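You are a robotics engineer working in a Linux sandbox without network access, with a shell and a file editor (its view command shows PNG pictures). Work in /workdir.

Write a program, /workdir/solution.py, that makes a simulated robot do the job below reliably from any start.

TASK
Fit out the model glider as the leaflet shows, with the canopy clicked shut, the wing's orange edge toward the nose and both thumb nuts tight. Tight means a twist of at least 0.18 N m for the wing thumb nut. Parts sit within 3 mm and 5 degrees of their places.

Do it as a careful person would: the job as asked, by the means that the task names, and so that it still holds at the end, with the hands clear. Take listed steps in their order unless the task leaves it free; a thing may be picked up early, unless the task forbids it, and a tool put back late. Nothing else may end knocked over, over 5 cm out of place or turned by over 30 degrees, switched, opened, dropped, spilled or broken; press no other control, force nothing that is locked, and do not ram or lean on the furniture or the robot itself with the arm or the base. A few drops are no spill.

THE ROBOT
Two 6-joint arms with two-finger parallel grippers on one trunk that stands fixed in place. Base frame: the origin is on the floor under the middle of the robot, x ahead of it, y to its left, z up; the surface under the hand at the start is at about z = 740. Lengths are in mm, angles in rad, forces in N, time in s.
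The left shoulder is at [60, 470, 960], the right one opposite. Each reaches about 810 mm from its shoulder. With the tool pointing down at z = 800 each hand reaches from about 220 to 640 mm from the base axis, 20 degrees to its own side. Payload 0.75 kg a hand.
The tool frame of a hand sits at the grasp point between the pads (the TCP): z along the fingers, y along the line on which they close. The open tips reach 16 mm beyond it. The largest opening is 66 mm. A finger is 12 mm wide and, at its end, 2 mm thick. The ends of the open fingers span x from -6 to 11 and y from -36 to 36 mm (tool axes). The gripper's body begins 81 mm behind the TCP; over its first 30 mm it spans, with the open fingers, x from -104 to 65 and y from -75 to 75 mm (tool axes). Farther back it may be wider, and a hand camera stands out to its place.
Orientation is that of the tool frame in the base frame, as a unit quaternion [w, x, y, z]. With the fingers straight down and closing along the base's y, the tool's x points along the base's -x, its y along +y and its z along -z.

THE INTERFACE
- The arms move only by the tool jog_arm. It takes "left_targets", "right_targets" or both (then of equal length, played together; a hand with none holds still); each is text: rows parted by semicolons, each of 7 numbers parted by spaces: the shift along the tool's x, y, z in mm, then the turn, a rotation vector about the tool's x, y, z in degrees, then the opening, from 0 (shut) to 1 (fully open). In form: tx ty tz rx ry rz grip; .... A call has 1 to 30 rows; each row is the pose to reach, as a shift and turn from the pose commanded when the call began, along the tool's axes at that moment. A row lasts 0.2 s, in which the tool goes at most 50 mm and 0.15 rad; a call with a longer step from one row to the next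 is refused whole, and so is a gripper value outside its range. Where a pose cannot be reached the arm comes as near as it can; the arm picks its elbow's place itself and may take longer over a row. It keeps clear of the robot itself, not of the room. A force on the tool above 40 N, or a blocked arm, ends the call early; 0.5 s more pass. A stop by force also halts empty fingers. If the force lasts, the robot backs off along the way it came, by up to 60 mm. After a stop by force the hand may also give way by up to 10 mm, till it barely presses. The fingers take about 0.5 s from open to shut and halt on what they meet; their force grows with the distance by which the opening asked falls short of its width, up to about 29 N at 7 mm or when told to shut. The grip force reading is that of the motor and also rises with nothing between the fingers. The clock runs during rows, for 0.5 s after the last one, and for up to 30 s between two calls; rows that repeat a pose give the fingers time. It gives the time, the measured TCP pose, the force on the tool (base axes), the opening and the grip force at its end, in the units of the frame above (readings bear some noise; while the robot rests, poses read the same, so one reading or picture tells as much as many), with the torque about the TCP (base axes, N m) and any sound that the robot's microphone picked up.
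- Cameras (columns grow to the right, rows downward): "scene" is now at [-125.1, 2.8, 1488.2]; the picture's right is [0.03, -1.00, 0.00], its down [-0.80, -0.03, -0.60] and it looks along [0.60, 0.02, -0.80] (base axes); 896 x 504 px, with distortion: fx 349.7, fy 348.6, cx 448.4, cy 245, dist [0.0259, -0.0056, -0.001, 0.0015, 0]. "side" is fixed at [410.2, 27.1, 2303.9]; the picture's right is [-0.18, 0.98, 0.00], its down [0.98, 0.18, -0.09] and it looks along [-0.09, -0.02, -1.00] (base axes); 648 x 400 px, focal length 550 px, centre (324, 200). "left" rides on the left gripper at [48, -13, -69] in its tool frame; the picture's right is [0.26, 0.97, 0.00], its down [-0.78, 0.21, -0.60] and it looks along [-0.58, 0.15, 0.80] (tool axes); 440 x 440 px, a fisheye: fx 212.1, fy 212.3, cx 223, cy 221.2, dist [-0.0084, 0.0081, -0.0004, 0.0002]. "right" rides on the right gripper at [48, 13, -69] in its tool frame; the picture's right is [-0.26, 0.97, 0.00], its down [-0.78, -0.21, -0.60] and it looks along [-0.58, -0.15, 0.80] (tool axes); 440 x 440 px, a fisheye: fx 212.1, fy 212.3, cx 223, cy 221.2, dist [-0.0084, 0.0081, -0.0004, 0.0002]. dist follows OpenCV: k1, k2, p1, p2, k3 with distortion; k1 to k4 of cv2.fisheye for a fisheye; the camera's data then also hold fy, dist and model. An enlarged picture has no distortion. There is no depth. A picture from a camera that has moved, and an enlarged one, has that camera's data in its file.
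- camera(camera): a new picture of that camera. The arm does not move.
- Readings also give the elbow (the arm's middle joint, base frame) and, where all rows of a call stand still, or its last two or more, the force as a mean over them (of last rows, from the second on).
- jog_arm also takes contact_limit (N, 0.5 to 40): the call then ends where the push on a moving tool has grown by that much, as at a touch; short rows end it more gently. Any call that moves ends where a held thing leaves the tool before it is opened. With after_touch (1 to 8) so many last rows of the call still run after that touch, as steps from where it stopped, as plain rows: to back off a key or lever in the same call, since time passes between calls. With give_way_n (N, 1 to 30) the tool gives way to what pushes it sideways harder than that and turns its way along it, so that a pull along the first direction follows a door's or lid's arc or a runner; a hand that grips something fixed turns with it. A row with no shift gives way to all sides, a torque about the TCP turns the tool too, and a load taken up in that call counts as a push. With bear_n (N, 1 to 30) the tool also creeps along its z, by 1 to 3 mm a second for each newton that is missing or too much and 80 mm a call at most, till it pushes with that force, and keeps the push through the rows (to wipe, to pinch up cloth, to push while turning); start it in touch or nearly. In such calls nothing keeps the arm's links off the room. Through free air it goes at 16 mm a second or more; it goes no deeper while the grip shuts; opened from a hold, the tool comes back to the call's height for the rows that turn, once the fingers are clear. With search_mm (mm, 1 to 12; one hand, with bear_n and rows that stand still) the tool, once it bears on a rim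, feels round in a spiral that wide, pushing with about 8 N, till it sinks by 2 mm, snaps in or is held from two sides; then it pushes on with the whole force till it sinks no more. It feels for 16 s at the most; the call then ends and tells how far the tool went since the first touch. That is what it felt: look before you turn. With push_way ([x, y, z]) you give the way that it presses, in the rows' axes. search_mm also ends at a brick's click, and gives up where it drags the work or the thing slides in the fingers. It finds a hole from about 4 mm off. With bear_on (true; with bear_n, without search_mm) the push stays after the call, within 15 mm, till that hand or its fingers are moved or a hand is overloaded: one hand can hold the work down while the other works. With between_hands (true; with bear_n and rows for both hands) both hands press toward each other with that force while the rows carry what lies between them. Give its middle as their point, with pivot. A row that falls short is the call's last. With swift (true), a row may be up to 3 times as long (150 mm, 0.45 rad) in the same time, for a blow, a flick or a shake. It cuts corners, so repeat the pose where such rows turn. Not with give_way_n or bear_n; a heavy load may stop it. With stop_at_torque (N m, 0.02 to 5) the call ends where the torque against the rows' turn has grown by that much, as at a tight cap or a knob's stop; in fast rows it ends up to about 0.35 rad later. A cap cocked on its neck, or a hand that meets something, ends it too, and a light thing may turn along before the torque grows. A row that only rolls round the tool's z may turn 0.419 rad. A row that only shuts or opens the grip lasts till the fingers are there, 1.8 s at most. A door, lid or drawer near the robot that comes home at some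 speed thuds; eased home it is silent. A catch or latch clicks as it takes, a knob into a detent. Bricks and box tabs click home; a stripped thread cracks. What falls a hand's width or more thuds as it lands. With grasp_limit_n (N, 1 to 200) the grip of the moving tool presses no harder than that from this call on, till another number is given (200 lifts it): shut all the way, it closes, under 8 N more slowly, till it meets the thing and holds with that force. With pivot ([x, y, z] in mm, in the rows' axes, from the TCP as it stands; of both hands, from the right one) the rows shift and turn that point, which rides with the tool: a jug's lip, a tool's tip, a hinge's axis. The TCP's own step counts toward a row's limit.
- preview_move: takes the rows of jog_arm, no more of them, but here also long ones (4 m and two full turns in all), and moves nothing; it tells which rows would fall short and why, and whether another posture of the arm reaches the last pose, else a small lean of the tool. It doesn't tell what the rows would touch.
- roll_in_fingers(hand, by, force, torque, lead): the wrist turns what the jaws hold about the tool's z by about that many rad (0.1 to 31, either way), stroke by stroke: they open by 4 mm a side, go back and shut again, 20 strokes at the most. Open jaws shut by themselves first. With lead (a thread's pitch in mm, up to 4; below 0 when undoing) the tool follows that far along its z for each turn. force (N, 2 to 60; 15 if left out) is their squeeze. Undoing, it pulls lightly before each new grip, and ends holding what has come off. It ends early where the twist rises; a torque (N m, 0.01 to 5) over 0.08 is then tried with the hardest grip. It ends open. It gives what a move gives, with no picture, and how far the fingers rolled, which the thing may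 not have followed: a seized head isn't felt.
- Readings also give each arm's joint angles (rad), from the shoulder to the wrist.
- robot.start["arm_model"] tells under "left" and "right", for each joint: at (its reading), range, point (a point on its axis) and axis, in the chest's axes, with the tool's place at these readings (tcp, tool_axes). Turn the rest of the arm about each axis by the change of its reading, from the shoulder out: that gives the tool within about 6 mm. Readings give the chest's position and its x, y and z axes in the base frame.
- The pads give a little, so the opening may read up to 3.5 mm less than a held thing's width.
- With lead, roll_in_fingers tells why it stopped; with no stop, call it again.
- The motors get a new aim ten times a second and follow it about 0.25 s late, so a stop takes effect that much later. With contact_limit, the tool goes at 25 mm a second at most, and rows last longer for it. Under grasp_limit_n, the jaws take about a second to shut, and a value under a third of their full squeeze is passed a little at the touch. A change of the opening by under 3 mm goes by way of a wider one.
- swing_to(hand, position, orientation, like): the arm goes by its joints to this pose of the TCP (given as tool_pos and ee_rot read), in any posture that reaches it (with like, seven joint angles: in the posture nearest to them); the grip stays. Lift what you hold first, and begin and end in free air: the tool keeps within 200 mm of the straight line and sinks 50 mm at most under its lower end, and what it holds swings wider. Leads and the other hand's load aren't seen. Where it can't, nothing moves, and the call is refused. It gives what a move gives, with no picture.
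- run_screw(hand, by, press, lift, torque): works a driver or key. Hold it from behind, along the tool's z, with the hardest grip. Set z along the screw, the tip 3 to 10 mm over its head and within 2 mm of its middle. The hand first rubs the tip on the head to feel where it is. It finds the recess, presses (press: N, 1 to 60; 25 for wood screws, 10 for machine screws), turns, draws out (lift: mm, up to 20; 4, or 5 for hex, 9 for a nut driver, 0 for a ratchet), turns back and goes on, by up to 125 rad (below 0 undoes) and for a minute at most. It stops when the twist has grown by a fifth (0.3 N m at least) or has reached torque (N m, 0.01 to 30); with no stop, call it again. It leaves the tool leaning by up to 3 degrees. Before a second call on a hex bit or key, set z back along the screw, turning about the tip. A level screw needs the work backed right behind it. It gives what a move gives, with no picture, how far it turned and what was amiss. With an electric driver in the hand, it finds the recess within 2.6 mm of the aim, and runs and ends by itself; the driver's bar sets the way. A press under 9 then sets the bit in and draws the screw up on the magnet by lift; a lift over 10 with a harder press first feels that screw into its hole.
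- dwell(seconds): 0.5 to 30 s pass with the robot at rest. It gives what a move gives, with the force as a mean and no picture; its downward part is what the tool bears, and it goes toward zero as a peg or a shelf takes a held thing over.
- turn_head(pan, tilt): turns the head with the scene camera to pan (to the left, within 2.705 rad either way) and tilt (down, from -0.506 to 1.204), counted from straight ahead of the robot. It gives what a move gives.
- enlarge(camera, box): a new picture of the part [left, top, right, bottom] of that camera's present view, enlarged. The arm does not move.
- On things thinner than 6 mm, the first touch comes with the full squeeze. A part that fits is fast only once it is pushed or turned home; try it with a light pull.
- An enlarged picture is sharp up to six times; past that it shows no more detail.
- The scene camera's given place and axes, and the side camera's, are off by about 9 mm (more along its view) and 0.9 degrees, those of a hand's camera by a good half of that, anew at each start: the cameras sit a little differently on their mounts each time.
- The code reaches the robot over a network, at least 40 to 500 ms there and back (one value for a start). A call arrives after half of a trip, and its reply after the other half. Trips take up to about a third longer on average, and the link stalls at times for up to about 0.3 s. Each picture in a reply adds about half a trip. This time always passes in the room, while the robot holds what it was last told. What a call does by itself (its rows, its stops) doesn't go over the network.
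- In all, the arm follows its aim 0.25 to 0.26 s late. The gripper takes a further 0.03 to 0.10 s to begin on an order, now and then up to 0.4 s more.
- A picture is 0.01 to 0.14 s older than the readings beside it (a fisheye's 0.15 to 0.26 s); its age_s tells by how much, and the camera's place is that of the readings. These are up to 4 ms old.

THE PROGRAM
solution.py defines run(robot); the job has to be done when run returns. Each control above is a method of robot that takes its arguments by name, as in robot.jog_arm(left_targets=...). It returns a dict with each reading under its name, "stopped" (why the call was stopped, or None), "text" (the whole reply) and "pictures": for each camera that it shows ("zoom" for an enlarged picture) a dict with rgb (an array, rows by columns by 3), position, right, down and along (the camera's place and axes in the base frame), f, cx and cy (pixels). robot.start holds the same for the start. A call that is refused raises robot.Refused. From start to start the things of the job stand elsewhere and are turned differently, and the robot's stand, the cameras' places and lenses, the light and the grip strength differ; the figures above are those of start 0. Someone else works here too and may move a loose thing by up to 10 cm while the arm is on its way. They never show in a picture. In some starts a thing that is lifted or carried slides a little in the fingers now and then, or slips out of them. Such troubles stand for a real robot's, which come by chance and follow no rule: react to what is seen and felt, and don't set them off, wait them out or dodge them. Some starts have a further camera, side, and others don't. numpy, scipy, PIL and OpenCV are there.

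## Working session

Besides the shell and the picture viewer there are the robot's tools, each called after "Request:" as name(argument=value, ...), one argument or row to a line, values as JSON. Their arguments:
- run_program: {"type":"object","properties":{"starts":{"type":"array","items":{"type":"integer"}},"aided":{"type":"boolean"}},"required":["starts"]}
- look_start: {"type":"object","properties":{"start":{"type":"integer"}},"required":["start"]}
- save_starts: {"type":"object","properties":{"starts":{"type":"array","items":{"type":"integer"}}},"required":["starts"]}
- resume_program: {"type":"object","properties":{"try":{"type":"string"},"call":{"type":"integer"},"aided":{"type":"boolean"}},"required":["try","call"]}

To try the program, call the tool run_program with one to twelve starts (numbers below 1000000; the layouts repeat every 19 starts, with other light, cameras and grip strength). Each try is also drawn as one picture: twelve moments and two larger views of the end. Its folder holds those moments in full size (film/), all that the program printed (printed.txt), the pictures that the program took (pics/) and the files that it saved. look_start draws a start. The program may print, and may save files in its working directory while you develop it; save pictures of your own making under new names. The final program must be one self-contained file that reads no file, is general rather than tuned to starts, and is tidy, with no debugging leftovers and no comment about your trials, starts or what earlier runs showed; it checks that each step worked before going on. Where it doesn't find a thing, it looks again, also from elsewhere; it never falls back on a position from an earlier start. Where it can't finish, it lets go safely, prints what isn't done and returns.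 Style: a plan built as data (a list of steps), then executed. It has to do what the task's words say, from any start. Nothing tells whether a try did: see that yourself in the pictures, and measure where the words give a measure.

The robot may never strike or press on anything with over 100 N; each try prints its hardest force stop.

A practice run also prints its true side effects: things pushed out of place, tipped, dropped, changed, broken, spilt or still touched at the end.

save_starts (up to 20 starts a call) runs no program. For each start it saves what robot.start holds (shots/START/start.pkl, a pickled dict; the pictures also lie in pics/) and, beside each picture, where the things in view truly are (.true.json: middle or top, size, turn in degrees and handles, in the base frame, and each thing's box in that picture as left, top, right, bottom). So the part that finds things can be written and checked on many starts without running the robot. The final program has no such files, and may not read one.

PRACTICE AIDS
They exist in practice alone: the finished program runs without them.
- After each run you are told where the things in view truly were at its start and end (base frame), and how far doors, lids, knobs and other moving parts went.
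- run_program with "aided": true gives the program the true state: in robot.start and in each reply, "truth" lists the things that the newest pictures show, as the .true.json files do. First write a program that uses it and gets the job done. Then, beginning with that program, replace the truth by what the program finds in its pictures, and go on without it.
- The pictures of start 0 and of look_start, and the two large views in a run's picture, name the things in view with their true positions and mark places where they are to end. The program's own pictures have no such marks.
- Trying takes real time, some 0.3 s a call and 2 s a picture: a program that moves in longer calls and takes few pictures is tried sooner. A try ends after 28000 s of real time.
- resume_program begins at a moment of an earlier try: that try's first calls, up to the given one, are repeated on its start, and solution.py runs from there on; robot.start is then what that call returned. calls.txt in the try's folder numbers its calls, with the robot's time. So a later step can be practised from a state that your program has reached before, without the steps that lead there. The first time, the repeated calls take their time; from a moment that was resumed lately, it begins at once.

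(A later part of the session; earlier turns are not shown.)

```bash
cd /workdir; cat src/d_arm.py src/e_parts.py
```

```text
# ---------------------------------------------------------------- arms

UPPER_ARM = np.array([59.55, 0, 300])
FOREARM = 300.0
WRIST_TO_TCP = 199.7
SHOULDER = {"left": np.array([60, 470, 960.0]), "right": np.array([60, -470, 960.0])}
JOINT_SIGNS = {"left": np.array([-1, 1, 1, -1, 1, -1]), "right": np.ones(6)}
# The elbow is kept bent and the wrist away from its singular posture, inside the joints' true ranges.
JOINT_LOW = np.array([-1.3, -1.0, 0.5, -1.9, 0.35, -2.95])
JOINT_HIGH = np.array([1.7, 1.15, 2.55, 1.9, 2.12, 2.95])
# How far a joint sags, and how far it trails a slow command because of friction.
SAG = np.array([0, 20, 10, 0, 0, 0]) / 1000
TRAIL = np.array([5.7, 13.5, 9, 3, 3, 4.5]) / 1000
JOINT_SETS = np.array(list(itertools.product((0, 1), repeat=6)))
FULL_GAP = 66.0


def spin(axis, angles):
    """Rotations about the y (1) or z (2) axis by an array of angles."""
    R = np.zeros(np.shape(angles) + (3, 3))
    i, j = (axis + 1) % 3, (axis + 2) % 3
    R[..., axis, axis] = 1
    R[..., i, i] = R[..., j, j] = np.cos(angles)
    R[..., j, i] = np.sin(angles)
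    R[..., i, j] = -R[..., j, i]
    return R


def forward(side, joints):
    """TCP poses and elbow places in the base frame, for one set of joint angles or for many."""
    q = np.moveaxis(joints * JOINT_SIGNS[side], -1, 0)
    upper = spin(2, q[0]) @ spin(1, q[1])
    fore = upper @ spin(1, q[2])
    elbow = SHOULDER[side] + upper @ UPPER_ARM
    T = np.zeros(q.shape[1:] + (4, 4))
    T[..., :3, :3] = fore @ spin(2, q[3]) @ spin(1, q[4]) @ spin(2, q[5])
    T[..., :3, 3] = elbow + FOREARM * fore[..., 2] + WRIST_TO_TCP * T[..., :3, 2]
    T[..., 3, 3] = 1
    return T, elbow


def backward(side, T):
    """Joint angles for TCP poses in the base frame. For poses out of reach the arm points at them."""
    x, y, z = np.moveaxis(T[..., :3, 3] - WRIST_TO_TCP * T[..., :3, 2] - SHOULDER[side], -1, 0)
    length, lead = np.linalg.norm(UPPER_ARM), np.arctan2(UPPER_ARM[0], UPPER_ARM[2])
    bend = np.arccos(np.clip((x * x + y * y + z * z - length ** 2 - FOREARM ** 2) / (2 * length * FOREARM), -1, 0.98))
    waist = np.arctan2(y, x)
    lift = np.arctan2(np.hypot(x, y), z) - np.arctan2(FOREARM * np.sin(bend), length + FOREARM * np.cos(bend))
    M = np.swapaxes(spin(2, waist) @ spin(1, lift + bend), -1, -2) @ T[..., :3, :3]
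    wrist = np.arctan2(M[..., 1, 2], M[..., 0, 2]), np.arccos(np.clip(M[..., 2, 2], -1, 1)), np.arctan2(M[..., 2, 1], -M[..., 2, 0])
    return np.stack([waist, lift - lead, bend + lead, *wrist], -1) * JOINT_SIGNS[side]


def joint_room(joints):
    """How far, in rad, joint angles stay from the nearest limit."""
    return np.minimum(joints - JOINT_LOW, JOINT_HIGH - joints).min(-1)


def screw(twist):
    return pose(rotation(twist[3:]), twist[:3])


class Calibration:
    """A Kalman filter over what stands between an arm's readings and its true pose in the kit frame.

    The state holds the base's error, the joints' offsets, their play at the present posture and the
    error of the camera's mount.
    """
    BASE, OFFSETS, PLAY, MOUNT = (slice(k, k + 6) for k in range(0, 24, 6))
    PLAY_SPREAD = np.array([1.2, 1.5, 2, 3, 3, 3]) / 1000

    def __init__(self, side, base, mount):
        self.side, self.first_base, self.mount = side, base, mount
        self.state = np.zeros(24)
        self.covariance = np.diag(np.r_[16, 16, 5, np.array([0.4, 0.4, 1.2, 1, 1.2, 1.2, 2.5, 2.5, 2.5]) * DEG,
                                        self.PLAY_SPREAD, 0.3, 0.3, 0.4, np.full(3, 0.35 * DEG)] ** 2)

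    def base(self):
        return screw(self.state[self.BASE]) @ self.first_base

    def offsets(self):
        return self.state[self.OFFSETS] + self.state[self.PLAY]

    def hand(self, joints):
        return self.base() @ forward(self.side, joints + self.offsets())[0] @ TIP

    def joints(self, T):
        return backward(self.side, inverse(self.base()) @ T @ inverse(TIP)) - self.offsets()

    def camera_in_hand(self):
        return screw(self.state[self.MOUNT]) @ self.mount

    def camera(self, joints):
        return self.hand(joints) @ self.camera_in_hand()

    def slopes(self, joints):
        here, state, columns = self.camera(joints), self.state, []
        for step in np.eye(24) * 1e-5:
            self.state = state + step
            columns.append(twist_between(here, self.camera(joints)) / 1e-5)
        self.state = state
        return np.array(columns).T

    def doubt(self, joints):
        """The covariance of the camera's pose."""
        J = self.slopes(joints)
        return J @ self.covariance @ J.T

    def moved(self, distance):
        """The play of the joints is drawn anew as they move by so many rad."""
        kept = np.ones(24)
        kept[self.PLAY] = np.exp(-0.03 - distance / 0.3)
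        self.state = self.state * kept
        self.covariance = self.covariance * np.outer(kept, kept)
        self.covariance[self.PLAY, self.PLAY] += np.diag(self.PLAY_SPREAD ** 2 * (1 - kept[self.PLAY] ** 2))

    def learn(self, joints, camera, covariance):
        """Takes in where the camera was seen to be, as a fit that began from this filter's belief."""
        change = twist_between(self.camera(joints), camera)
        self.covariance = self.covariance * max(1, (4 + change @ np.linalg.solve(self.doubt(joints), change)) / 10)
        for _ in range(2):
            J = self.slopes(joints)
            gain = self.covariance @ J.T @ np.linalg.inv(J @ self.covariance @ J.T)
            self.state = self.state + gain @ twist_between(self.camera(joints), camera)
        self.covariance = self.covariance - gain @ (J @ self.covariance @ J.T - covariance) @ gain.T


class Trouble(Exception):
    """Something went otherwise than planned."""


class Hand:
    """One arm with its gripper. Joint angles are as read; poses are true ones in the kit frame.

    The arm takes only moves relative to its last command, so the hand keeps a belief about that
    command, its aim, and corrects it whenever the readings show how far the joints trail.
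    """

    def __init__(self, robot, side):
        self.robot, self.side = robot, side
        self.calibration = None
        self.holding = self.hold = None
        self.hold_support = self.held_gap = 0.0
        self.take_readings(robot.start)
        self.given_mount = inverse(self.read_pose) @ View(robot.start["pictures"][side]).given
        self.set_lead(np.zeros(6))
        self.opening = FULL_GAP
        self.sounds = []

    def take_readings(self, reply):
        def reading(name):
            return np.array(reply[f"{self.side}_{name}"], float)
        self.read_pose = pose(Rotation.from_quat(np.roll(reading("ee_rot"), -1)).as_matrix(), reading("tool_pos"))
        self.joints = backward(self.side, self.read_pose)
        self.gap = float(reading("finger_gap"))
        self.force = reading("mean force" if f"{self.side}_mean force" in reply else "wrist_force")
        self.twisting = float(-reading("wrist_torque") @ self.read_pose[:3, 2])

    def pose(self):
        return self.calibration.hand(self.joints)

    def held_pose(self):
        return self.pose() @ self.hold

    def as_read(self, way):
        """A direction of the kit frame in the base axes of the readings."""
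        return self.read_pose[:3, :3] @ self.pose()[:3, :3].T @ way

    def resistance(self, way):
        """The force that the hand meets along a direction."""
        return float(-self.force @ self.as_read(way))

    def lead(self):
        return backward(self.side, self.aim) + SAG - self.joints

    def set_lead(self, lead):
        self.aim = forward(self.side, self.joints - SAG + lead)[0]

    def note_trailing(self, ways, least):
        """In free air a joint that has just moved trails by at least a share of its friction."""
        lead = self.lead()
        self.set_lead(np.where(ways, ways * np.clip(ways * lead, least * TRAIL, TRAIL), np.clip(lead, -TRAIL, TRAIL)))

    def call(self, tool, **arguments):
        """Runs a tool that moves this arm. Returns why it was stopped, if it was."""
        before = self.joints
        reply = getattr(self.robot, tool)(**arguments)
        self.take_readings(reply)
        self.calibration.moved(np.abs(self.joints - before))
        self.sounds += re.findall(r"\w+", str(reply.get("heard", "")))
        if reply["stopped"] or tool != "jog_arm" or "bear_n" in arguments:
            self.set_lead(np.zeros(6))
        return reply["stopped"]

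    def command(self, aims, opening=None, rest=0, **options):
        """Plays commanded TCP poses as rows. The grip changes with the first of them."""
        self.opening = self.opening if opening is None else float(np.clip(opening, 0, FULL_GAP))
        aims = list(aims) + [aims[-1]] * rest
        for first in range(0, len(aims), 30):
            batch = aims[first:first + 30]
            stopped = self.jog([np.r_[D[:3, 3], rotvec(D)] for D in inverse(self.aim) @ batch], **options)
            if stopped:
                return stopped
        return None

    def jog(self, twists, **options):
        """Plays shifts and turns from the aim, along its own axes."""
        rows = [np.r_[twist[:3], twist[3:] / DEG, self.opening / FULL_GAP] for twist in twists]
        self.aim = self.aim @ screw(twists[-1])
        return self.call("jog_arm", **{f"{self.side}_targets": "; ".join(" ".join(f"{v:.3f}" for v in row) for row in rows)}, **options)

    def roll(self, angle, sink=0.0, step=0.25, **options):
        """Turns the hand about its own axis while it goes forward by sink."""
        shares = np.linspace(0, 1, min(int(abs(angle) / step) + 2, 30))[1:]
        return self.jog([np.array([0, 0, sink, 0, 0, angle]) * share for share in (*shares, 1)], **options)

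    def roll_angle(self):
        return self.joints[5] * JOINT_SIGNS[self.side][5]

    def rows_through(self, commands, step):
        """Evenly spaced poses along a path of joint angles, none too far from the one before."""
        marks = np.linspace(0, len(commands) - 1, 20 * (len(commands) - 1) + 1)
        fine = np.stack([np.interp(marks, np.arange(len(commands)), q) for q in np.transpose(commands)], 1)
        T = forward(self.side, fine)[0]
        turns = np.linalg.norm(np.diff(T[:, :3, :3], axis=0), axis=(1, 2)) / np.sqrt(2)
        effort = np.r_[0, np.cumsum(np.maximum(np.linalg.norm(np.diff(T[:, :3, 3], axis=0), axis=1) / step, turns / 0.135))]
        rows = np.linspace(0, effort[-1], int(effort[-1]) + 2)[1:]
        return list(forward(self.side, np.stack([np.interp(rows, effort, q) for q in fine.T], 1))[0])

    def follow(self, *legs, step=45.0, free=True, **options):
        """Goes along paths of joint angles, leading each joint by what it sags and trails."""
        rows, before, commands = [], self.joints, [backward(self.side, self.aim)]
        lead, ways = np.clip(self.lead(), -TRAIL, TRAIL), np.zeros(6)
        for leg in legs:
            commands = commands[-1:]
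            for after in leg:
                way = np.sign(after - before) * (np.abs(after - before) > 0.002)
                lead, ways = np.where(way, way * TRAIL * (1 if step < 10 else 0.8), lead), np.where(way, way, ways)
                commands += [before + 0.1 * (after - before) - SAG + lead, after - SAG + lead]
                before = after
            rows += self.rows_through(commands, step)
        start = self.joints
        stopped = self.command(rows, **options)
        if free and not stopped:
            self.note_trailing(ways * (np.abs(self.joints - start) > 0.004), 0.5)
        return stopped

    def line(self, start, end):
        """Joint angles along a straight line."""
        twist = twist_between(start, end)
        count = int(max(np.linalg.norm(twist[:3]) / 20, np.linalg.norm(twist[3:]) / 0.1)) + 1
        return self.calibration.joints(np.array([nudge(start, twist * (k + 1) / count) for k in range(count)]))

    def go(self, *targets, **options):
        legs = [self.line(a, b) for a, b in zip((self.pose(),) + targets, targets)]
        if joint_room(np.vstack(legs)).min() < -0.25:
            raise Trouble(f"the {self.side} hand can't reach that far")
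        return self.follow(*legs, **options)

    def miss(self, target, way):
        """The twist to a target, weighted by what matters on a move along the way, and the weights."""
        weights = block_diag(np.eye(3) - 0.6 * np.outer(way, way), np.eye(3) * 0.7 / DEG)
        return weights @ twist_between(self.pose(), target), weights

    def creep(self, target, way=Z, free=True):
        """A small exact move. Joints whose reversal would do more harm than good are left still."""
        miss, weights = self.miss(target, way)
        here, lead = self.pose(), self.lead()
        J = weights @ np.array([twist_between(here, T) for T in self.calibration.hand(self.joints + 1e-5 * np.eye(6))]).T / 1e-5
        changes = np.linalg.pinv(J * JOINT_SETS[:, None]) @ miss * JOINT_SETS
        doubts = (0.2 * np.abs(np.sign(changes) * TRAIL - lead) + 0.04 * np.abs(changes)) * JOINT_SETS * np.linalg.norm(J, axis=0)
        change = changes[(((changes @ J.T - miss) ** 2).sum(1) + (doubts ** 2).sum(1)).argmin()]
        start, lead = self.joints, np.where(change, np.sign(change) * TRAIL, lead)
        commands = [backward(self.side, self.aim), start + 0.2 * change - SAG + lead, start + change - SAG + lead]
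        stopped = self.command(self.rows_through(commands, 3 if free else 2), rest=1 if free else 2)
        if free and not stopped:
            self.note_trailing(np.sign(change) * ((self.joints - start) * np.sign(change) > 0.0015), 0.85)

    def settle(self, target, way=Z, within=0.5, tries=4):
        """Creeps on till the readings put the hand at the target."""
        for _ in range(tries):
            if np.linalg.norm(self.miss(target, way)[0]) < within:
                break
            self.creep(target, way)

    def push(self, way, distance, **options):
        """Moves the command on along a direction, whatever the hand meets."""
        steps = np.linspace(0, distance, int(abs(distance) / 2) + 2)[1:]
        return self.command([shift(self.as_read(way) * s) @ self.aim for s in steps], rest=2, **options)

    def relax(self):
        """Takes the load off a hand that leans on something, without moving it."""
        for _ in range(5):
            if np.linalg.norm(self.force * (0.4, 0.4, 1)) < 3:
                break
            self.command([shift(np.clip(self.force / (3, 3, 2), -12, 12)) @ self.aim], rest=2)
        self.set_lead(np.zeros(6))

    def grip(self, opening, **options):
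        return self.command([self.aim], opening=opening, **options)
# ---------------------------------------------------------------- parts and the ways to hold them

def spins(count):
    return np.array([turn(Z, 2 * np.pi * k / count) for k in range(count)])


def half_turns(centre):
    return np.array([np.eye(4)] + [shift(centre) @ turn(axis, np.pi) @ shift(-np.array(centre)) for axis in (X, Y, Z)])


Grasp = namedtuple("Grasp", "hand width cost")


def fan(point, across, width, cost=0.0, tips=(0, 0, 0)):
    """Grasps that close along one line of a part, with the fingers coming from every side.

    The fingertips are off the point by tips, in the hand's axes.
    """
    first = np.cross(across, Z if abs(across[2]) < 0.5 else X)
    ways = [rotation(across * angle) @ first for angle in np.arange(0, 360, 7.5) * DEG]
    return [Grasp(pose(np.c_[np.cross(y, z), y, z], point) @ shift(tips), width, cost) for z in ways for y in (across, -across)]


class Kind:
    """A kind of part: its looks, its symmetries, the sides it can rest on and the ways to grasp it.

    The rests are directions in the part that may point up, each with the cost of setting it down so.
    The mix-ups are turns after which the part looks nearly the same.
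    """

    def __init__(self, shape, paint, symmetries, rests, grasps, mix_ups=()):
        self.shape, self.paint, self.symmetries, self.rests = shape, paint, symmetries, rests
        self.round = len(symmetries) > 12
        self.centre = (shape.corners.min(0) + shape.corners.max(0)) / 2
        self.mix_ups = [shift(self.centre) @ T @ shift(-self.centre) for T in mix_ups]
        self.skin = shape.along_edges(np.arange(len(shape.edge_solid)), 0.0)
        self.skin = self.skin[np.unique((self.skin / 5).round(), axis=0, return_index=True)[1]]
        kept, seen = [], set()
        for grasp in grasps:
            if key(grasp.hand) not in seen and shape.depth_inside(apply(grasp.hand, BODY_SKIN), 5) <= 0:
                kept.append(grasp)
                seen.update(key(T) for T in symmetries @ grasp.hand)
        self.grasps = kept

    def yaws(self, up, step):
        """The headings that differ for the part when it rests with a direction up."""
        return np.arange(0, 6.28 / (self.symmetries[:, :3, :3] @ up @ up > 0.99).sum(), step)

    def resting(self, up, yaw, x, y, floor):
        """The pose in which the part rests on a floor with its middle over a point."""
        T = turn(Z, yaw) @ pose(swing_onto(up, Z)) @ shift(-self.centre)
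        return shift(x, y, floor - apply(T, self.shape.corners)[:, 2].min()) @ T

    def nearest(self, T, to):
        """Of the poses that look like T, the one that is turned least from another pose."""
        if self.round:
            return pose(swing_onto(to[:3, 2], T[:3, 2]) @ to[:3, :3], T[:3, 3])
        alike = T @ self.symmetries
        return alike[np.einsum("nij,ij->n", alike[:, :3, :3], to[:3, :3]).argmax()]


def key(T):
    return tuple((T[:3].ravel() + 1e-4).round(2))


def block_kind(paint, length):
    centre = (0, 0, 12)
    grasps = [g for across, width in ((X, 26), (Y, length), (Z, 24)) for g in fan(centre, across, width, tips=(0, 0, -1))]
    quarters = [turn(axis, 90 * DEG) for axis in (X, Y, Z)] + [turn(unit(X + Y + Z), angle * DEG) for angle in (120, 240)]
    mix_ups = {24: quarters[1:3], 28: quarters, 40: quarters[1:2]}[length]
    return Kind(block(paint, length), paint, half_turns(centre), [(Z, 0), (X, 0), (Y, 0)], grasps, mix_ups)


ONE = np.eye(4)[None]
KINDS = {
    "ballast": block_kind("gold", 24),
    "battery": block_kind("blue", 40),
    "logger": block_kind("green", 28),
    "canopy": Kind(CANOPY, "black", spins(2), [(Z, 0), (X, 1), (-Z, 1)],
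                   fan((0, 0, 15), X, 40) + fan((0, 18, 15), X, 40, 0.3) + fan((0, 0, 16), Z, 32, 0.5),
                   [turn(Y, angle * DEG) for angle in (90, 180, 270)]),
    "nose": Kind(NOSE, "orange", spins(24), [(Z, 0), (X, 3)], fan((0, 0, 13), X, 32, tips=(0, 0, 2))),
    "tailplane": Kind(TAILPLANE, "white", half_turns((0, 0, 4)), [(Z, 0)],
                      fan((0, 0, 4), Y, 46, tips=(0, 0, 1.5)) + fan((20, 0, 4), Y, 46, 0.4, tips=(0, 0, 1.5))),
    "fin": Kind(FIN, "orange", ONE, [(Z, 1), (X, 0), (-X, 0)],
                fan((0, 0, 6), X, 13) + fan((0, -8, 40), X, 6.5, 1.5) + fan((0, 0, 7), Y, 46, 1)),
    "wing": Kind(WING, "orange", ONE, [(Z, 0), (-Z, 9)],
                 [g for x in (0, -20, 20, -40, 40) for g in fan((x, 0, 4.5), Y, 56, (x / 35) ** 2, tips=(0, 0, 1.5))]),
    # A nut is held near the wrist's roll axis, which runs beside the middle of the fingertips.
    "nut": Kind(NUT, "red", spins(24), [(Z, 0), (-Z, 0), (X, 1.5)], fan((0, 0, 9.5), X, 25.5, tips=(2, 0, 4)), [turn(X, np.pi)]),
    "sensor": Kind(SENSOR, "steel", spins(6), [(Z, 1.5), (Y, 0)], fan((0, 0, 14), Y, 17, tips=(0, 0, 1))),
}


# Where the kit's holders keep a part. These are the first places to look at.
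HOLDERS = {"wing": shift(-100, 0, 10) @ turn(Z, 90 * DEG), "tailplane": shift(40, -270, 10),
           "fin": shift(75, -370, 0), "nose": shift(90, 322, 34) @ turn(X, -90 * DEG)}


class Part(Body):
    """One part of the kit. Its pose is None as long as it hasn't been found."""

    def __init__(self, name, T=None):
        self.name, self.kind = name, KINDS[name]
        super().__init__(self.kind.shape, T)
        self.views = []
        self.seat = None
        self.holder = HOLDERS.get(name)
        self.last_seen = np.array([0, -330 if name in ("nut", "sensor") else 330, 0.0]) if self.holder is None else self.holder[:3, 3]

    def middle(self):
        return apply(self.T, self.kind.centre)

    def lose(self, near):
        self.T, self.seat, self.views, self.last_seen = None, None, [], near * (1, 1, 0)


# A seat is a part's pose on the fuselage. The part slides home along its own z, over the depth, and is
# let go when it has the rest to go. The spot is where fingertips can press it home, in the part's frame.
Seat = namedtuple("Seat", "name T depth rest spot", defaults=(0, None))


# ---------------------------------------------------------------- clearance

class Relief:
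    """The height of everything that a hand must stay above, as maps over the kit frame."""
    CELL = 2.0
    CORNER = np.array([-560, -800])
    SIZE = np.array([500, 800])
    GROWTH = (1, 2, 6)

    def __init__(self, bodies, base):
        x, y = np.meshgrid(*[c + self.CELL * (np.arange(n) + 0.5) for c, n in zip(self.CORNER, self.SIZE)], indexing="ij")
        height = np.full(x.shape, -BOARD_THICKNESS, np.float32)
        # The leaflet and other people's things stand behind the board.
        behind = x - BOARD_HALF[0] - 85
        height[behind > 0] = np.minimum(60 + 1.5 * behind[behind > 0], 270)
        # Higher benches with tall things on them flank the table.
        for region, top in (((y < -545) | (y > 745), 112), ((y < -635) | (y < -562) & (np.abs(x + 140) < 45), 285)):
            height[region] = np.maximum(height[region], top)
        ahead, left = np.moveaxis(apply(inverse(base), np.stack([x, y, 0 * x], -1))[..., :2], -1, 0)
        from_shoulder = np.hypot(ahead - SHOULDER["left"][0], np.abs(left) - SHOULDER["left"][1])
        for region, top in ((ahead < 172, 835), (from_shoulder < 105, 850), (from_shoulder < 80, 1010)):
            height[region] = np.maximum(height[region], top + base[2, 3])
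        for body in bodies:
            for solid in body.shape.solids:
                self.raise_by(height, x, y, solid, body.T)
        self.exact = height
        self.maps = [cv2.dilate(height, cv2.getStructuringElement(cv2.MORPH_ELLIPSE, (2 * n + 1,) * 2)) for n in self.GROWTH]

    def cells(self, points):
        cells = np.clip(((points[..., :2] - self.CORNER) / self.CELL).astype(int), 0, self.SIZE - 1)
        return cells[..., 0], cells[..., 1]

    def raise_by(self, height, x, y, solid, T):
        rows, columns = self.cells(apply(T, solid.corners))
        patch = slice(rows.min(), rows.max() + 1), slice(columns.min(), columns.max() + 1)
        planes = solid.planes @ inverse(T)
        rise = np.where(np.abs(planes[:, 2]) < 1e-4, 1e-4, planes[:, 2])
        level = -(x[patch][..., None] * planes[:, 0] + y[patch][..., None] * planes[:, 1] + planes[:, 3]) / rise
        top, bottom = level[..., rise > 0].min(-1), level[..., rise < 0].max(-1)
        height[patch] = np.where(top >= bottom, np.maximum(height[patch], top), height[patch])

    def above(self, poses, points, growth):
        """For each pose, how high the lowest of the points is over the relief."""
        moved = points.astype(np.float32) @ np.swapaxes(poses[:, :3, :3], 1, 2).astype(np.float32) + poses[:, None, :3, 3].astype(np.float32)
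        return (moved[..., 2] - self.maps[growth][self.cells(moved)]).min(1)

    def clearance(self, poses, gap):
        """Room under a hand whose fingers move between the given openings, beyond what it needs."""
        def both(points):
            return np.vstack([(points + (0, g / 2, 0)) * (1, side, 1) for g in np.ravel(gap) for side in (-1, 1)])
        return np.minimum.reduce([self.above(poses, both(FINGER_SKIN), 0),
                                  self.above(poses, both(SHANK_SKIN), 1) - 1,
                                  self.above(poses, BODY_SKIN, 2) - 4])
```

```bash
cd /workdir; cat src/f_world.py src/h_routes.py
```

```text
# ---------------------------------------------------------------- keeping track of the work

class World:
    """Where the board, the fuselage, the parts and the hands are believed to be."""
    FUSELAGE_FLOOR = spread((0.6, 0.6, 0.03), (0.03, 0.03, 0.25))

    def __init__(self, robot):
        self.robot = robot
        self.hands = {side: Hand(robot, side) for side in ("left", "right")}
        self.table, self.board = Body(TABLE, np.eye(4)), Body(BOARD, np.eye(4))
        self.fuselage = Body(FUSELAGE, shift(10, 0, 0))
        self.fuselage_doubt = np.linalg.inv(spread((8, 8, 0.03), (0.03, 0.03, 3)))
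        self.parts = [Part(name) for name in KINDS for _ in range(2 if name in ("nut", "sensor") else 1)]
        self.base = None

    def other(self, hand):
        return self.hands["left" if hand.side == "right" else "right"]

    def held(self):
        return [hand.holding for hand in self.hands.values() if hand.holding]

    def glider(self):
        return [self.fuselage] + [part for part in self.parts if part.seat]

    def seat_pose(self, seat, out=0.0):
        return self.fuselage.T @ seat.T @ shift(0, 0, out)

    def standing(self, *but):
        """All bodies at rest whose places are known."""
        away = self.held() + list(but)
        return [self.board, self.fuselage] + [p for p in self.parts if p.T is not None and p not in away]

    def relief(self, *but):
        return Relief(self.standing(*but), self.base)

    def disturb(self, shift_mm=1.5, turn_deg=1.0):
        """Notes that the glider has been touched and may have slid."""
        self.fuselage_doubt = self.fuselage_doubt + np.linalg.inv(spread((shift_mm, shift_mm, 1e-3), (1e-3, 1e-3, turn_deg)))

    def scenery(self, view, *more):
        """The bodies in a view; the fingers in it only hide things."""
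        return [self.table] + self.standing(*more) + view.masks + list(more)

    def support(self, body, view):
        return Edges(view, body, self.scenery(view, *([body] if isinstance(body, Part) else []))).support()

    def find_board(self, picture):
        """Finds the board in a picture of the scene camera and sets up the kit frame. Tells whether it did."""
        view, top, cell = View(picture), TABLE_HEIGHT + BOARD_THICKNESS, 5
        colour = view.rgb.astype(np.float32) + 12
        yellow = np.clip((colour[..., 1] - colour[..., 2]) / colour.sum(2), 0, 0.15)
        grid = np.mgrid[-450:451:cell, -800:801:cell].transpose(1, 2, 0)
        pattern = np.pad(np.ones(2 * BOARD_HALF // cell, np.float32), 6)
        found = []
        for yaw in np.arange(-45, 46, 2.5) * DEG:
            frame = shift(450, 0, top) @ turn(Z, yaw)
            pixels = view.project(apply(frame, np.c_[grid.reshape(-1, 2), np.zeros(grid.size // 2)]))
            match = cv2.matchTemplate(view.read(yellow, pixels.reshape(grid.shape)), pattern, cv2.TM_CCOEFF_NORMED)
            corner = np.unravel_index(match.argmax(), match.shape)
            found.append((match.max(), frame @ shift(*(grid[corner] + (np.array(pattern.shape) - 1) * cell / 2), 0)))
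        view.T = inverse(max(found, key=lambda f: f[0])[1]) @ view.given
        fit([(view, [self.board, self.fuselage], self.scenery(view))], [unknown([view], spread((25, 25, 10), (1, 1, 2)))], (10, 6, 4, 3))
        if self.support(self.board, view) < 0.3:
            return False
        # The board lies level on the table, whatever the error of the camera's mount.
        seen = view.given @ inverse(view.T)
        eye = view.given[:3, 3]
        place = eye + (seen[:3, 3] - eye) * (top - eye[2]) / (seen[2, 3] - eye[2])
        self.base = inverse(pose(turn(Z, rotvec(seen)[2]), place))
        for side, hand in self.hands.items():
            hand.calibration = Calibration(side, self.base, inverse(TIP) @ hand.given_mount)
        return True

    @staticmethod
    def find_fingers(hand, views):
        """Finds where the camera truly sits on a hand, from the outline of the open fingers."""
        fingers = Body(finger_pair(hand.gap, FINGER), np.eye(4))
        bodies = [fingers, Body(finger_pair(hand.gap, *KNUCKLE), np.eye(4), mask=True), Body(BACKDROP, np.eye(4))]
        given = inverse(TIP) @ hand.given_mount
        for view in views:
            view.T = given
        fit([(view, [fingers], bodies) for view in views], [unknown(views, spread((4, 4, 8), 0.4, given))], (35, 20, 8, 3))
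        hand.calibration.mount = views[0].T
        return max(Edges(view, fingers, bodies).support() for view in views) > 0.6

    def snap(self, hand):
        """Takes a picture with a hand's camera."""
        view = View(self.robot.camera(camera=hand.side)["pictures"][hand.side])
        hand.read_pose = view.given @ inverse(hand.given_mount)
        hand.joints = backward(hand.side, hand.read_pose)
        return view

    def zoom(self, hand, view, point, span=85.0):
        """An enlarged picture of the surroundings of a point in the hand's present view."""
        half = np.clip(view.focal[0] * np.arctan(span / np.linalg.norm(point - view.T[:3, 3])), 37, 115)
        middle = np.clip(view.project(point)[0], half, view.size - half)
        box = [int(v) for v in np.r_[middle - half, middle + half]]
        close = View(self.robot.enlarge(camera=hand.side, box=box)["pictures"]["zoom"])
        close.T, close.masks = view.T @ inverse(view.given) @ close.given, view.masks
        return close

    def look(self, hand, view=None):
        """Learns from a picture where the hand, the glider and the part in the fingers are."""
        view, calibration = view or self.snap(hand), hand.calibration
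        view.T = calibration.camera(hand.joints)
        view.masks = [Body(finger_pair(hand.gap, FINGER, *KNUCKLE), hand.pose(), mask=True)]
        if hand.holding:
            self.fit_hold(hand, view)
            view.masks.append(Body(hand.holding.shape, hand.held_pose(), mask=True))
        covariance = self.fit_view(view, calibration.doubt(hand.joints))
        calibration.learn(hand.joints, view.T, covariance)
        if hand.holding:
            hand.holding.T = hand.held_pose()
        return view

    def fit_view(self, view, doubt):
        """Fits the camera and the glider to a picture. Returns the covariance of the camera's pose."""
        glider = self.glider()
        unknowns = [unknown([view] + view.masks, np.linalg.inv(doubt)), unknown(glider, np.linalg.inv(self.fuselage_doubt))]
        near = max(view.T[2, 3] - 50, 90)
        blur = view.focal[0] * np.sqrt(np.trace(doubt[:3, :3] + self.fuselage_doubt[:3, :3]) / near ** 2 + np.trace(doubt[3:, 3:]))
        reaches = (45, 25, 12, 5, 3) if blur > 12 else (22, 8, 3) if blur > 5 else (12, 5, 3)
        seen = fit([(view, [self.board] + glider, self.scenery(view))], unknowns, reaches)
        covariance = np.linalg.inv(seen + block_diag(*[u.information for u in unknowns]))
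        self.fuselage_doubt = np.diag(np.maximum(np.diag(covariance[6:, 6:]), 1 / np.diag(self.FUSELAGE_FLOOR)))
        return covariance[:6, :6]

    def fit_hold(self, hand, view):
        """Measures how the held part sits between the fingers, allowing that it has slid."""
        part, T, results = hand.holding, hand.pose(), []
        for information, reaches, handicap in ((spread((1.2, 0.6, 1.2), (0.8, 1.2, 0.6), T), (10, 5, 3), 0),
                                               (spread((5, 1, 5), (3, 10, 3), T), (35, 16, 6, 3), 0.07)):
            part.T = T @ hand.hold
            fit([(view, [part], self.scenery(view, part))], [unknown([Body(None, T), part], information)], reaches)
            results.append((self.support(part, view) - handicap, inverse(T) @ part.T))
        hand.hold_support, hand.hold = max(results, key=lambda r: r[0])

    def fit_part(self, part, views, information, reaches, tries=16):
        """Fits a part that stands still to pictures. Returns how well the last of them bears it out."""
        sights = [(view, [part], self.scenery(view, part)) for view in views]
        fit(sights, [unknown([Body(None, shift(part.middle())), part], information)], reaches, tries)
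        return self.support(part, views[-1])
# ---------------------------------------------------------------- choosing grasps and paths

PARK = np.array([0.0, -0.25, 1.85, 0.0, 1.5, 0.0])
HOVER = 40.0
ATTITUDES = np.array([turn(Z, yaw) @ turn(Y, np.pi + lean) for yaw in np.arange(0, 360, 15) * DEG for lean in np.arange(-45, 46, 7.5) * DEG])

Route = namedtuple("Route", "cost hand grasp pick staging")


def strain(hand, poses):
    """What it costs to work at each hand pose; infinite where the hand can't get there from above."""
    joints = hand.calibration.joints(poses)
    room = np.minimum(joint_room(joints), joint_room(hand.calibration.joints(raised(poses, HOVER))) + 0.06)
    tilt = np.arccos(np.clip(-poses[:, 2, 2], -1, 1))
    camera_height = poses[:, 2, :3] @ unit(hand.calibration.mount[:3, 3])
    cost = ((tilt / (50 * DEG)) ** 2 + 1.5 * np.clip((1.1 - joints[:, 2]) / 0.6, 0, None) ** 2
            + np.clip(1 - room / 0.25, 0, None) ** 2 + 2 * np.clip(0.7 - camera_height, 0, None) + 8 * poses[:, 2, 1] ** 2)
    return np.where(room > 0.02, cost, np.inf)


def working_cost(hand, poses, gaps, relief, lean=27 * DEG):
    """As strain, but also counting how near the hand comes to other things."""
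    cost = np.full(len(poses), np.inf)
    open_ones = np.flatnonzero((poses[:, 2, 2] < -0.3) & (np.abs(poses[:, 2, 1]) < np.sin(lean)))
    cost[open_ones] = strain(hand, poses[open_ones])
    open_ones = np.flatnonzero(np.isfinite(cost))
    for batch in np.array_split(open_ones, len(open_ones) // 2000 + 1):
        room = relief.clearance(poses[batch], gaps)
        cost[batch] += np.where(room > 0.5, np.clip(1 - room / 6, 0, None), np.inf)
    return cost


def grasp_costs(hand, kind, poses, relief, spare, lean=27 * DEG):
    """Costs of holding a part at each pose, by grasp and symmetry, and the hand's poses for them."""
    hands = poses[:, None, None] @ (kind.symmetries @ np.array([g.hand for g in kind.grasps])[:, None])
    widths = np.array([g.width for g in kind.grasps])
    cost = np.zeros(hands.shape[:3])
    for width in np.unique(widths):
        some = hands[:, widths == width]
        gaps = width, min(width + spare, FULL_GAP)
        cost[:, widths == width] = working_cost(hand, some.reshape(-1, 4, 4), gaps, relief, lean).reshape(some.shape[:3])
    return cost + np.array([g.cost for g in kind.grasps])[:, None] / 2, hands


def staging_poses(kind, relief):
    """Poses in which a part can be set down on free spots of the board, and the cost of each."""
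    spots = np.mgrid[-110:111:20, -400:401:20].reshape(2, -1).T.astype(float)
    radius = np.linalg.norm(kind.skin - kind.centre, axis=1).max()
    ring = lathe([(0, r) for r in np.linspace(0, radius + 22, 6)], sides=24)
    spots = spots[relief.above(np.array([shift(x, y, 0) for x, y in spots]), ring, 1) > -0.5]
    spots = spots[(np.abs(spots) < BOARD_HALF - min(radius, 20) - 5).all(1)]
    chosen = list(spots[np.argsort(np.linalg.norm(spots - (-110, 0), axis=1))[:1]])
    while 0 < len(chosen) < 12:
        apart = np.linalg.norm(spots[:, None] - chosen, axis=2).min(1)
        chosen.append(spots[(apart / (200 + np.linalg.norm(spots - (-110, 0), axis=1))).argmax()])
    options = [(kind.resting(up, yaw, x, y, 0.0), cost) for x, y in chosen for up, cost in kind.rests
               for yaw in ([0] if kind.round and abs(up[2]) == 1 else np.arange(0, 360, 22.5) * DEG)]
    return np.array([T for T, _ in options]).reshape(-1, 4, 4), np.array([cost for _, cost in options])


def can_finish(kind, holds):
    """Whether a part can be fitted when it is held so. A nut has to be turned about the hand's own axis."""
    return (holds[..., 2, 2] < -np.cos(6 * DEG)) | (kind is not KINDS["nut"])


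def plan_route(world, part, goals):
    """The first move of the cheapest way to one of the goals, setting the part down on the way if need be."""
    relief, kind, hands = world.relief(part), part.kind, list(world.hands.values())
    picks, poses = zip(*(grasp_costs(hand, kind, part.T[None], relief, 10) for hand in hands))
    picks = np.array(picks)[:, 0]
    direct = np.array([grasp_costs(hand, kind, goals, relief, 6)[0].min((0, 2)) for hand in hands])
    direct[:, ~can_finish(kind, np.array([g.hand for g in kind.grasps]))] = np.inf
    onward, stages = direct, None
    if (picks.min(2) + direct).min() > 5:
        stages, extra = staging_poses(kind, relief)
        there = np.array([grasp_costs(hand, kind, stages, relief, 14, 5 * DEG)[0].min(2) for hand in hands])
        for _ in range(3):
            via = there + (3 + extra + (there + onward[:, None]).min((0, 2)))[:, None]
            onward = np.minimum(direct, via.min(1, initial=np.inf))
    total = picks + onward[..., None]
    h, g, s = np.unravel_index(total.argmin(), total.shape)
    if not np.isfinite(total[h, g, s]):
        return None
    staging = None if direct[h, g] <= onward[h, g] else stages[via[h, :, g].argmin()]
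    return Route(total[h, g, s], hands[h], kind.grasps[g], poses[h][0, g, s], staging)


def plan_place(hand, goals, relief):
    """Of the poses that look like one of the goals, the best for the part as it is held, or None."""
    options = (goals[:, None] @ hand.holding.kind.symmetries).reshape(-1, 4, 4)
    cost = working_cost(hand, options @ inverse(hand.hold), (hand.gap, min(hand.gap + 5, FULL_GAP)), relief)
    if not np.isfinite(cost).any():
        return None
    return options[(cost - 0.1 * np.einsum("nij,ij->n", options[:, :3, :3], hand.held_pose()[:3, :3])).argmin()]


def travel(world, hand, target, relief=None, **options):
    """Takes a hand up, across clear of everything, and down to the target."""
    relief, start, calibration = relief or world.relief(), hand.pose(), hand.calibration
    gaps = hand.gap, options.get("opening", hand.gap)
    for rise in range(0, 250, 20):
        height = max(start[2, 3], target[2, 3]) + rise
        ends = [raised(T, height - T[2, 3]) for T in (start, target)]
        first, last = (np.clip(calibration.joints(T), JOINT_LOW - 0.1, JOINT_HIGH + 0.05) for T in ends)
        across = np.linspace(first, last, 4 + int(np.abs(last - first).max() / 0.05))
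        poses = calibration.hand(across)
        room = relief.clearance(poses, gaps).min()
        if hand.holding:
            room = min(room, relief.above(poses @ hand.hold, hand.holding.kind.skin, 2).min())
        if room > 18:
            break
    legs = [hand.line(start, poses[0]), across, hand.line(poses[-1], target)]
    moving = [leg for leg, before in zip(legs, (hand.joints, first, last)) if np.abs(leg[-1] - before).max() > 0.004]
    if hand.follow(*(moving or legs[-1:]), step=32 if hand.holding else 45, **options):
        raise Trouble(f"the {hand.side} hand was stopped on its way")


def park(world, hand):
    if np.abs(hand.joints - PARK).max() > 0.15:
        travel(world, hand, hand.calibration.hand(PARK))


def make_way_for(world, hand):
    for other in world.hands.values():
        if other is not hand:
            park(world, other)
```

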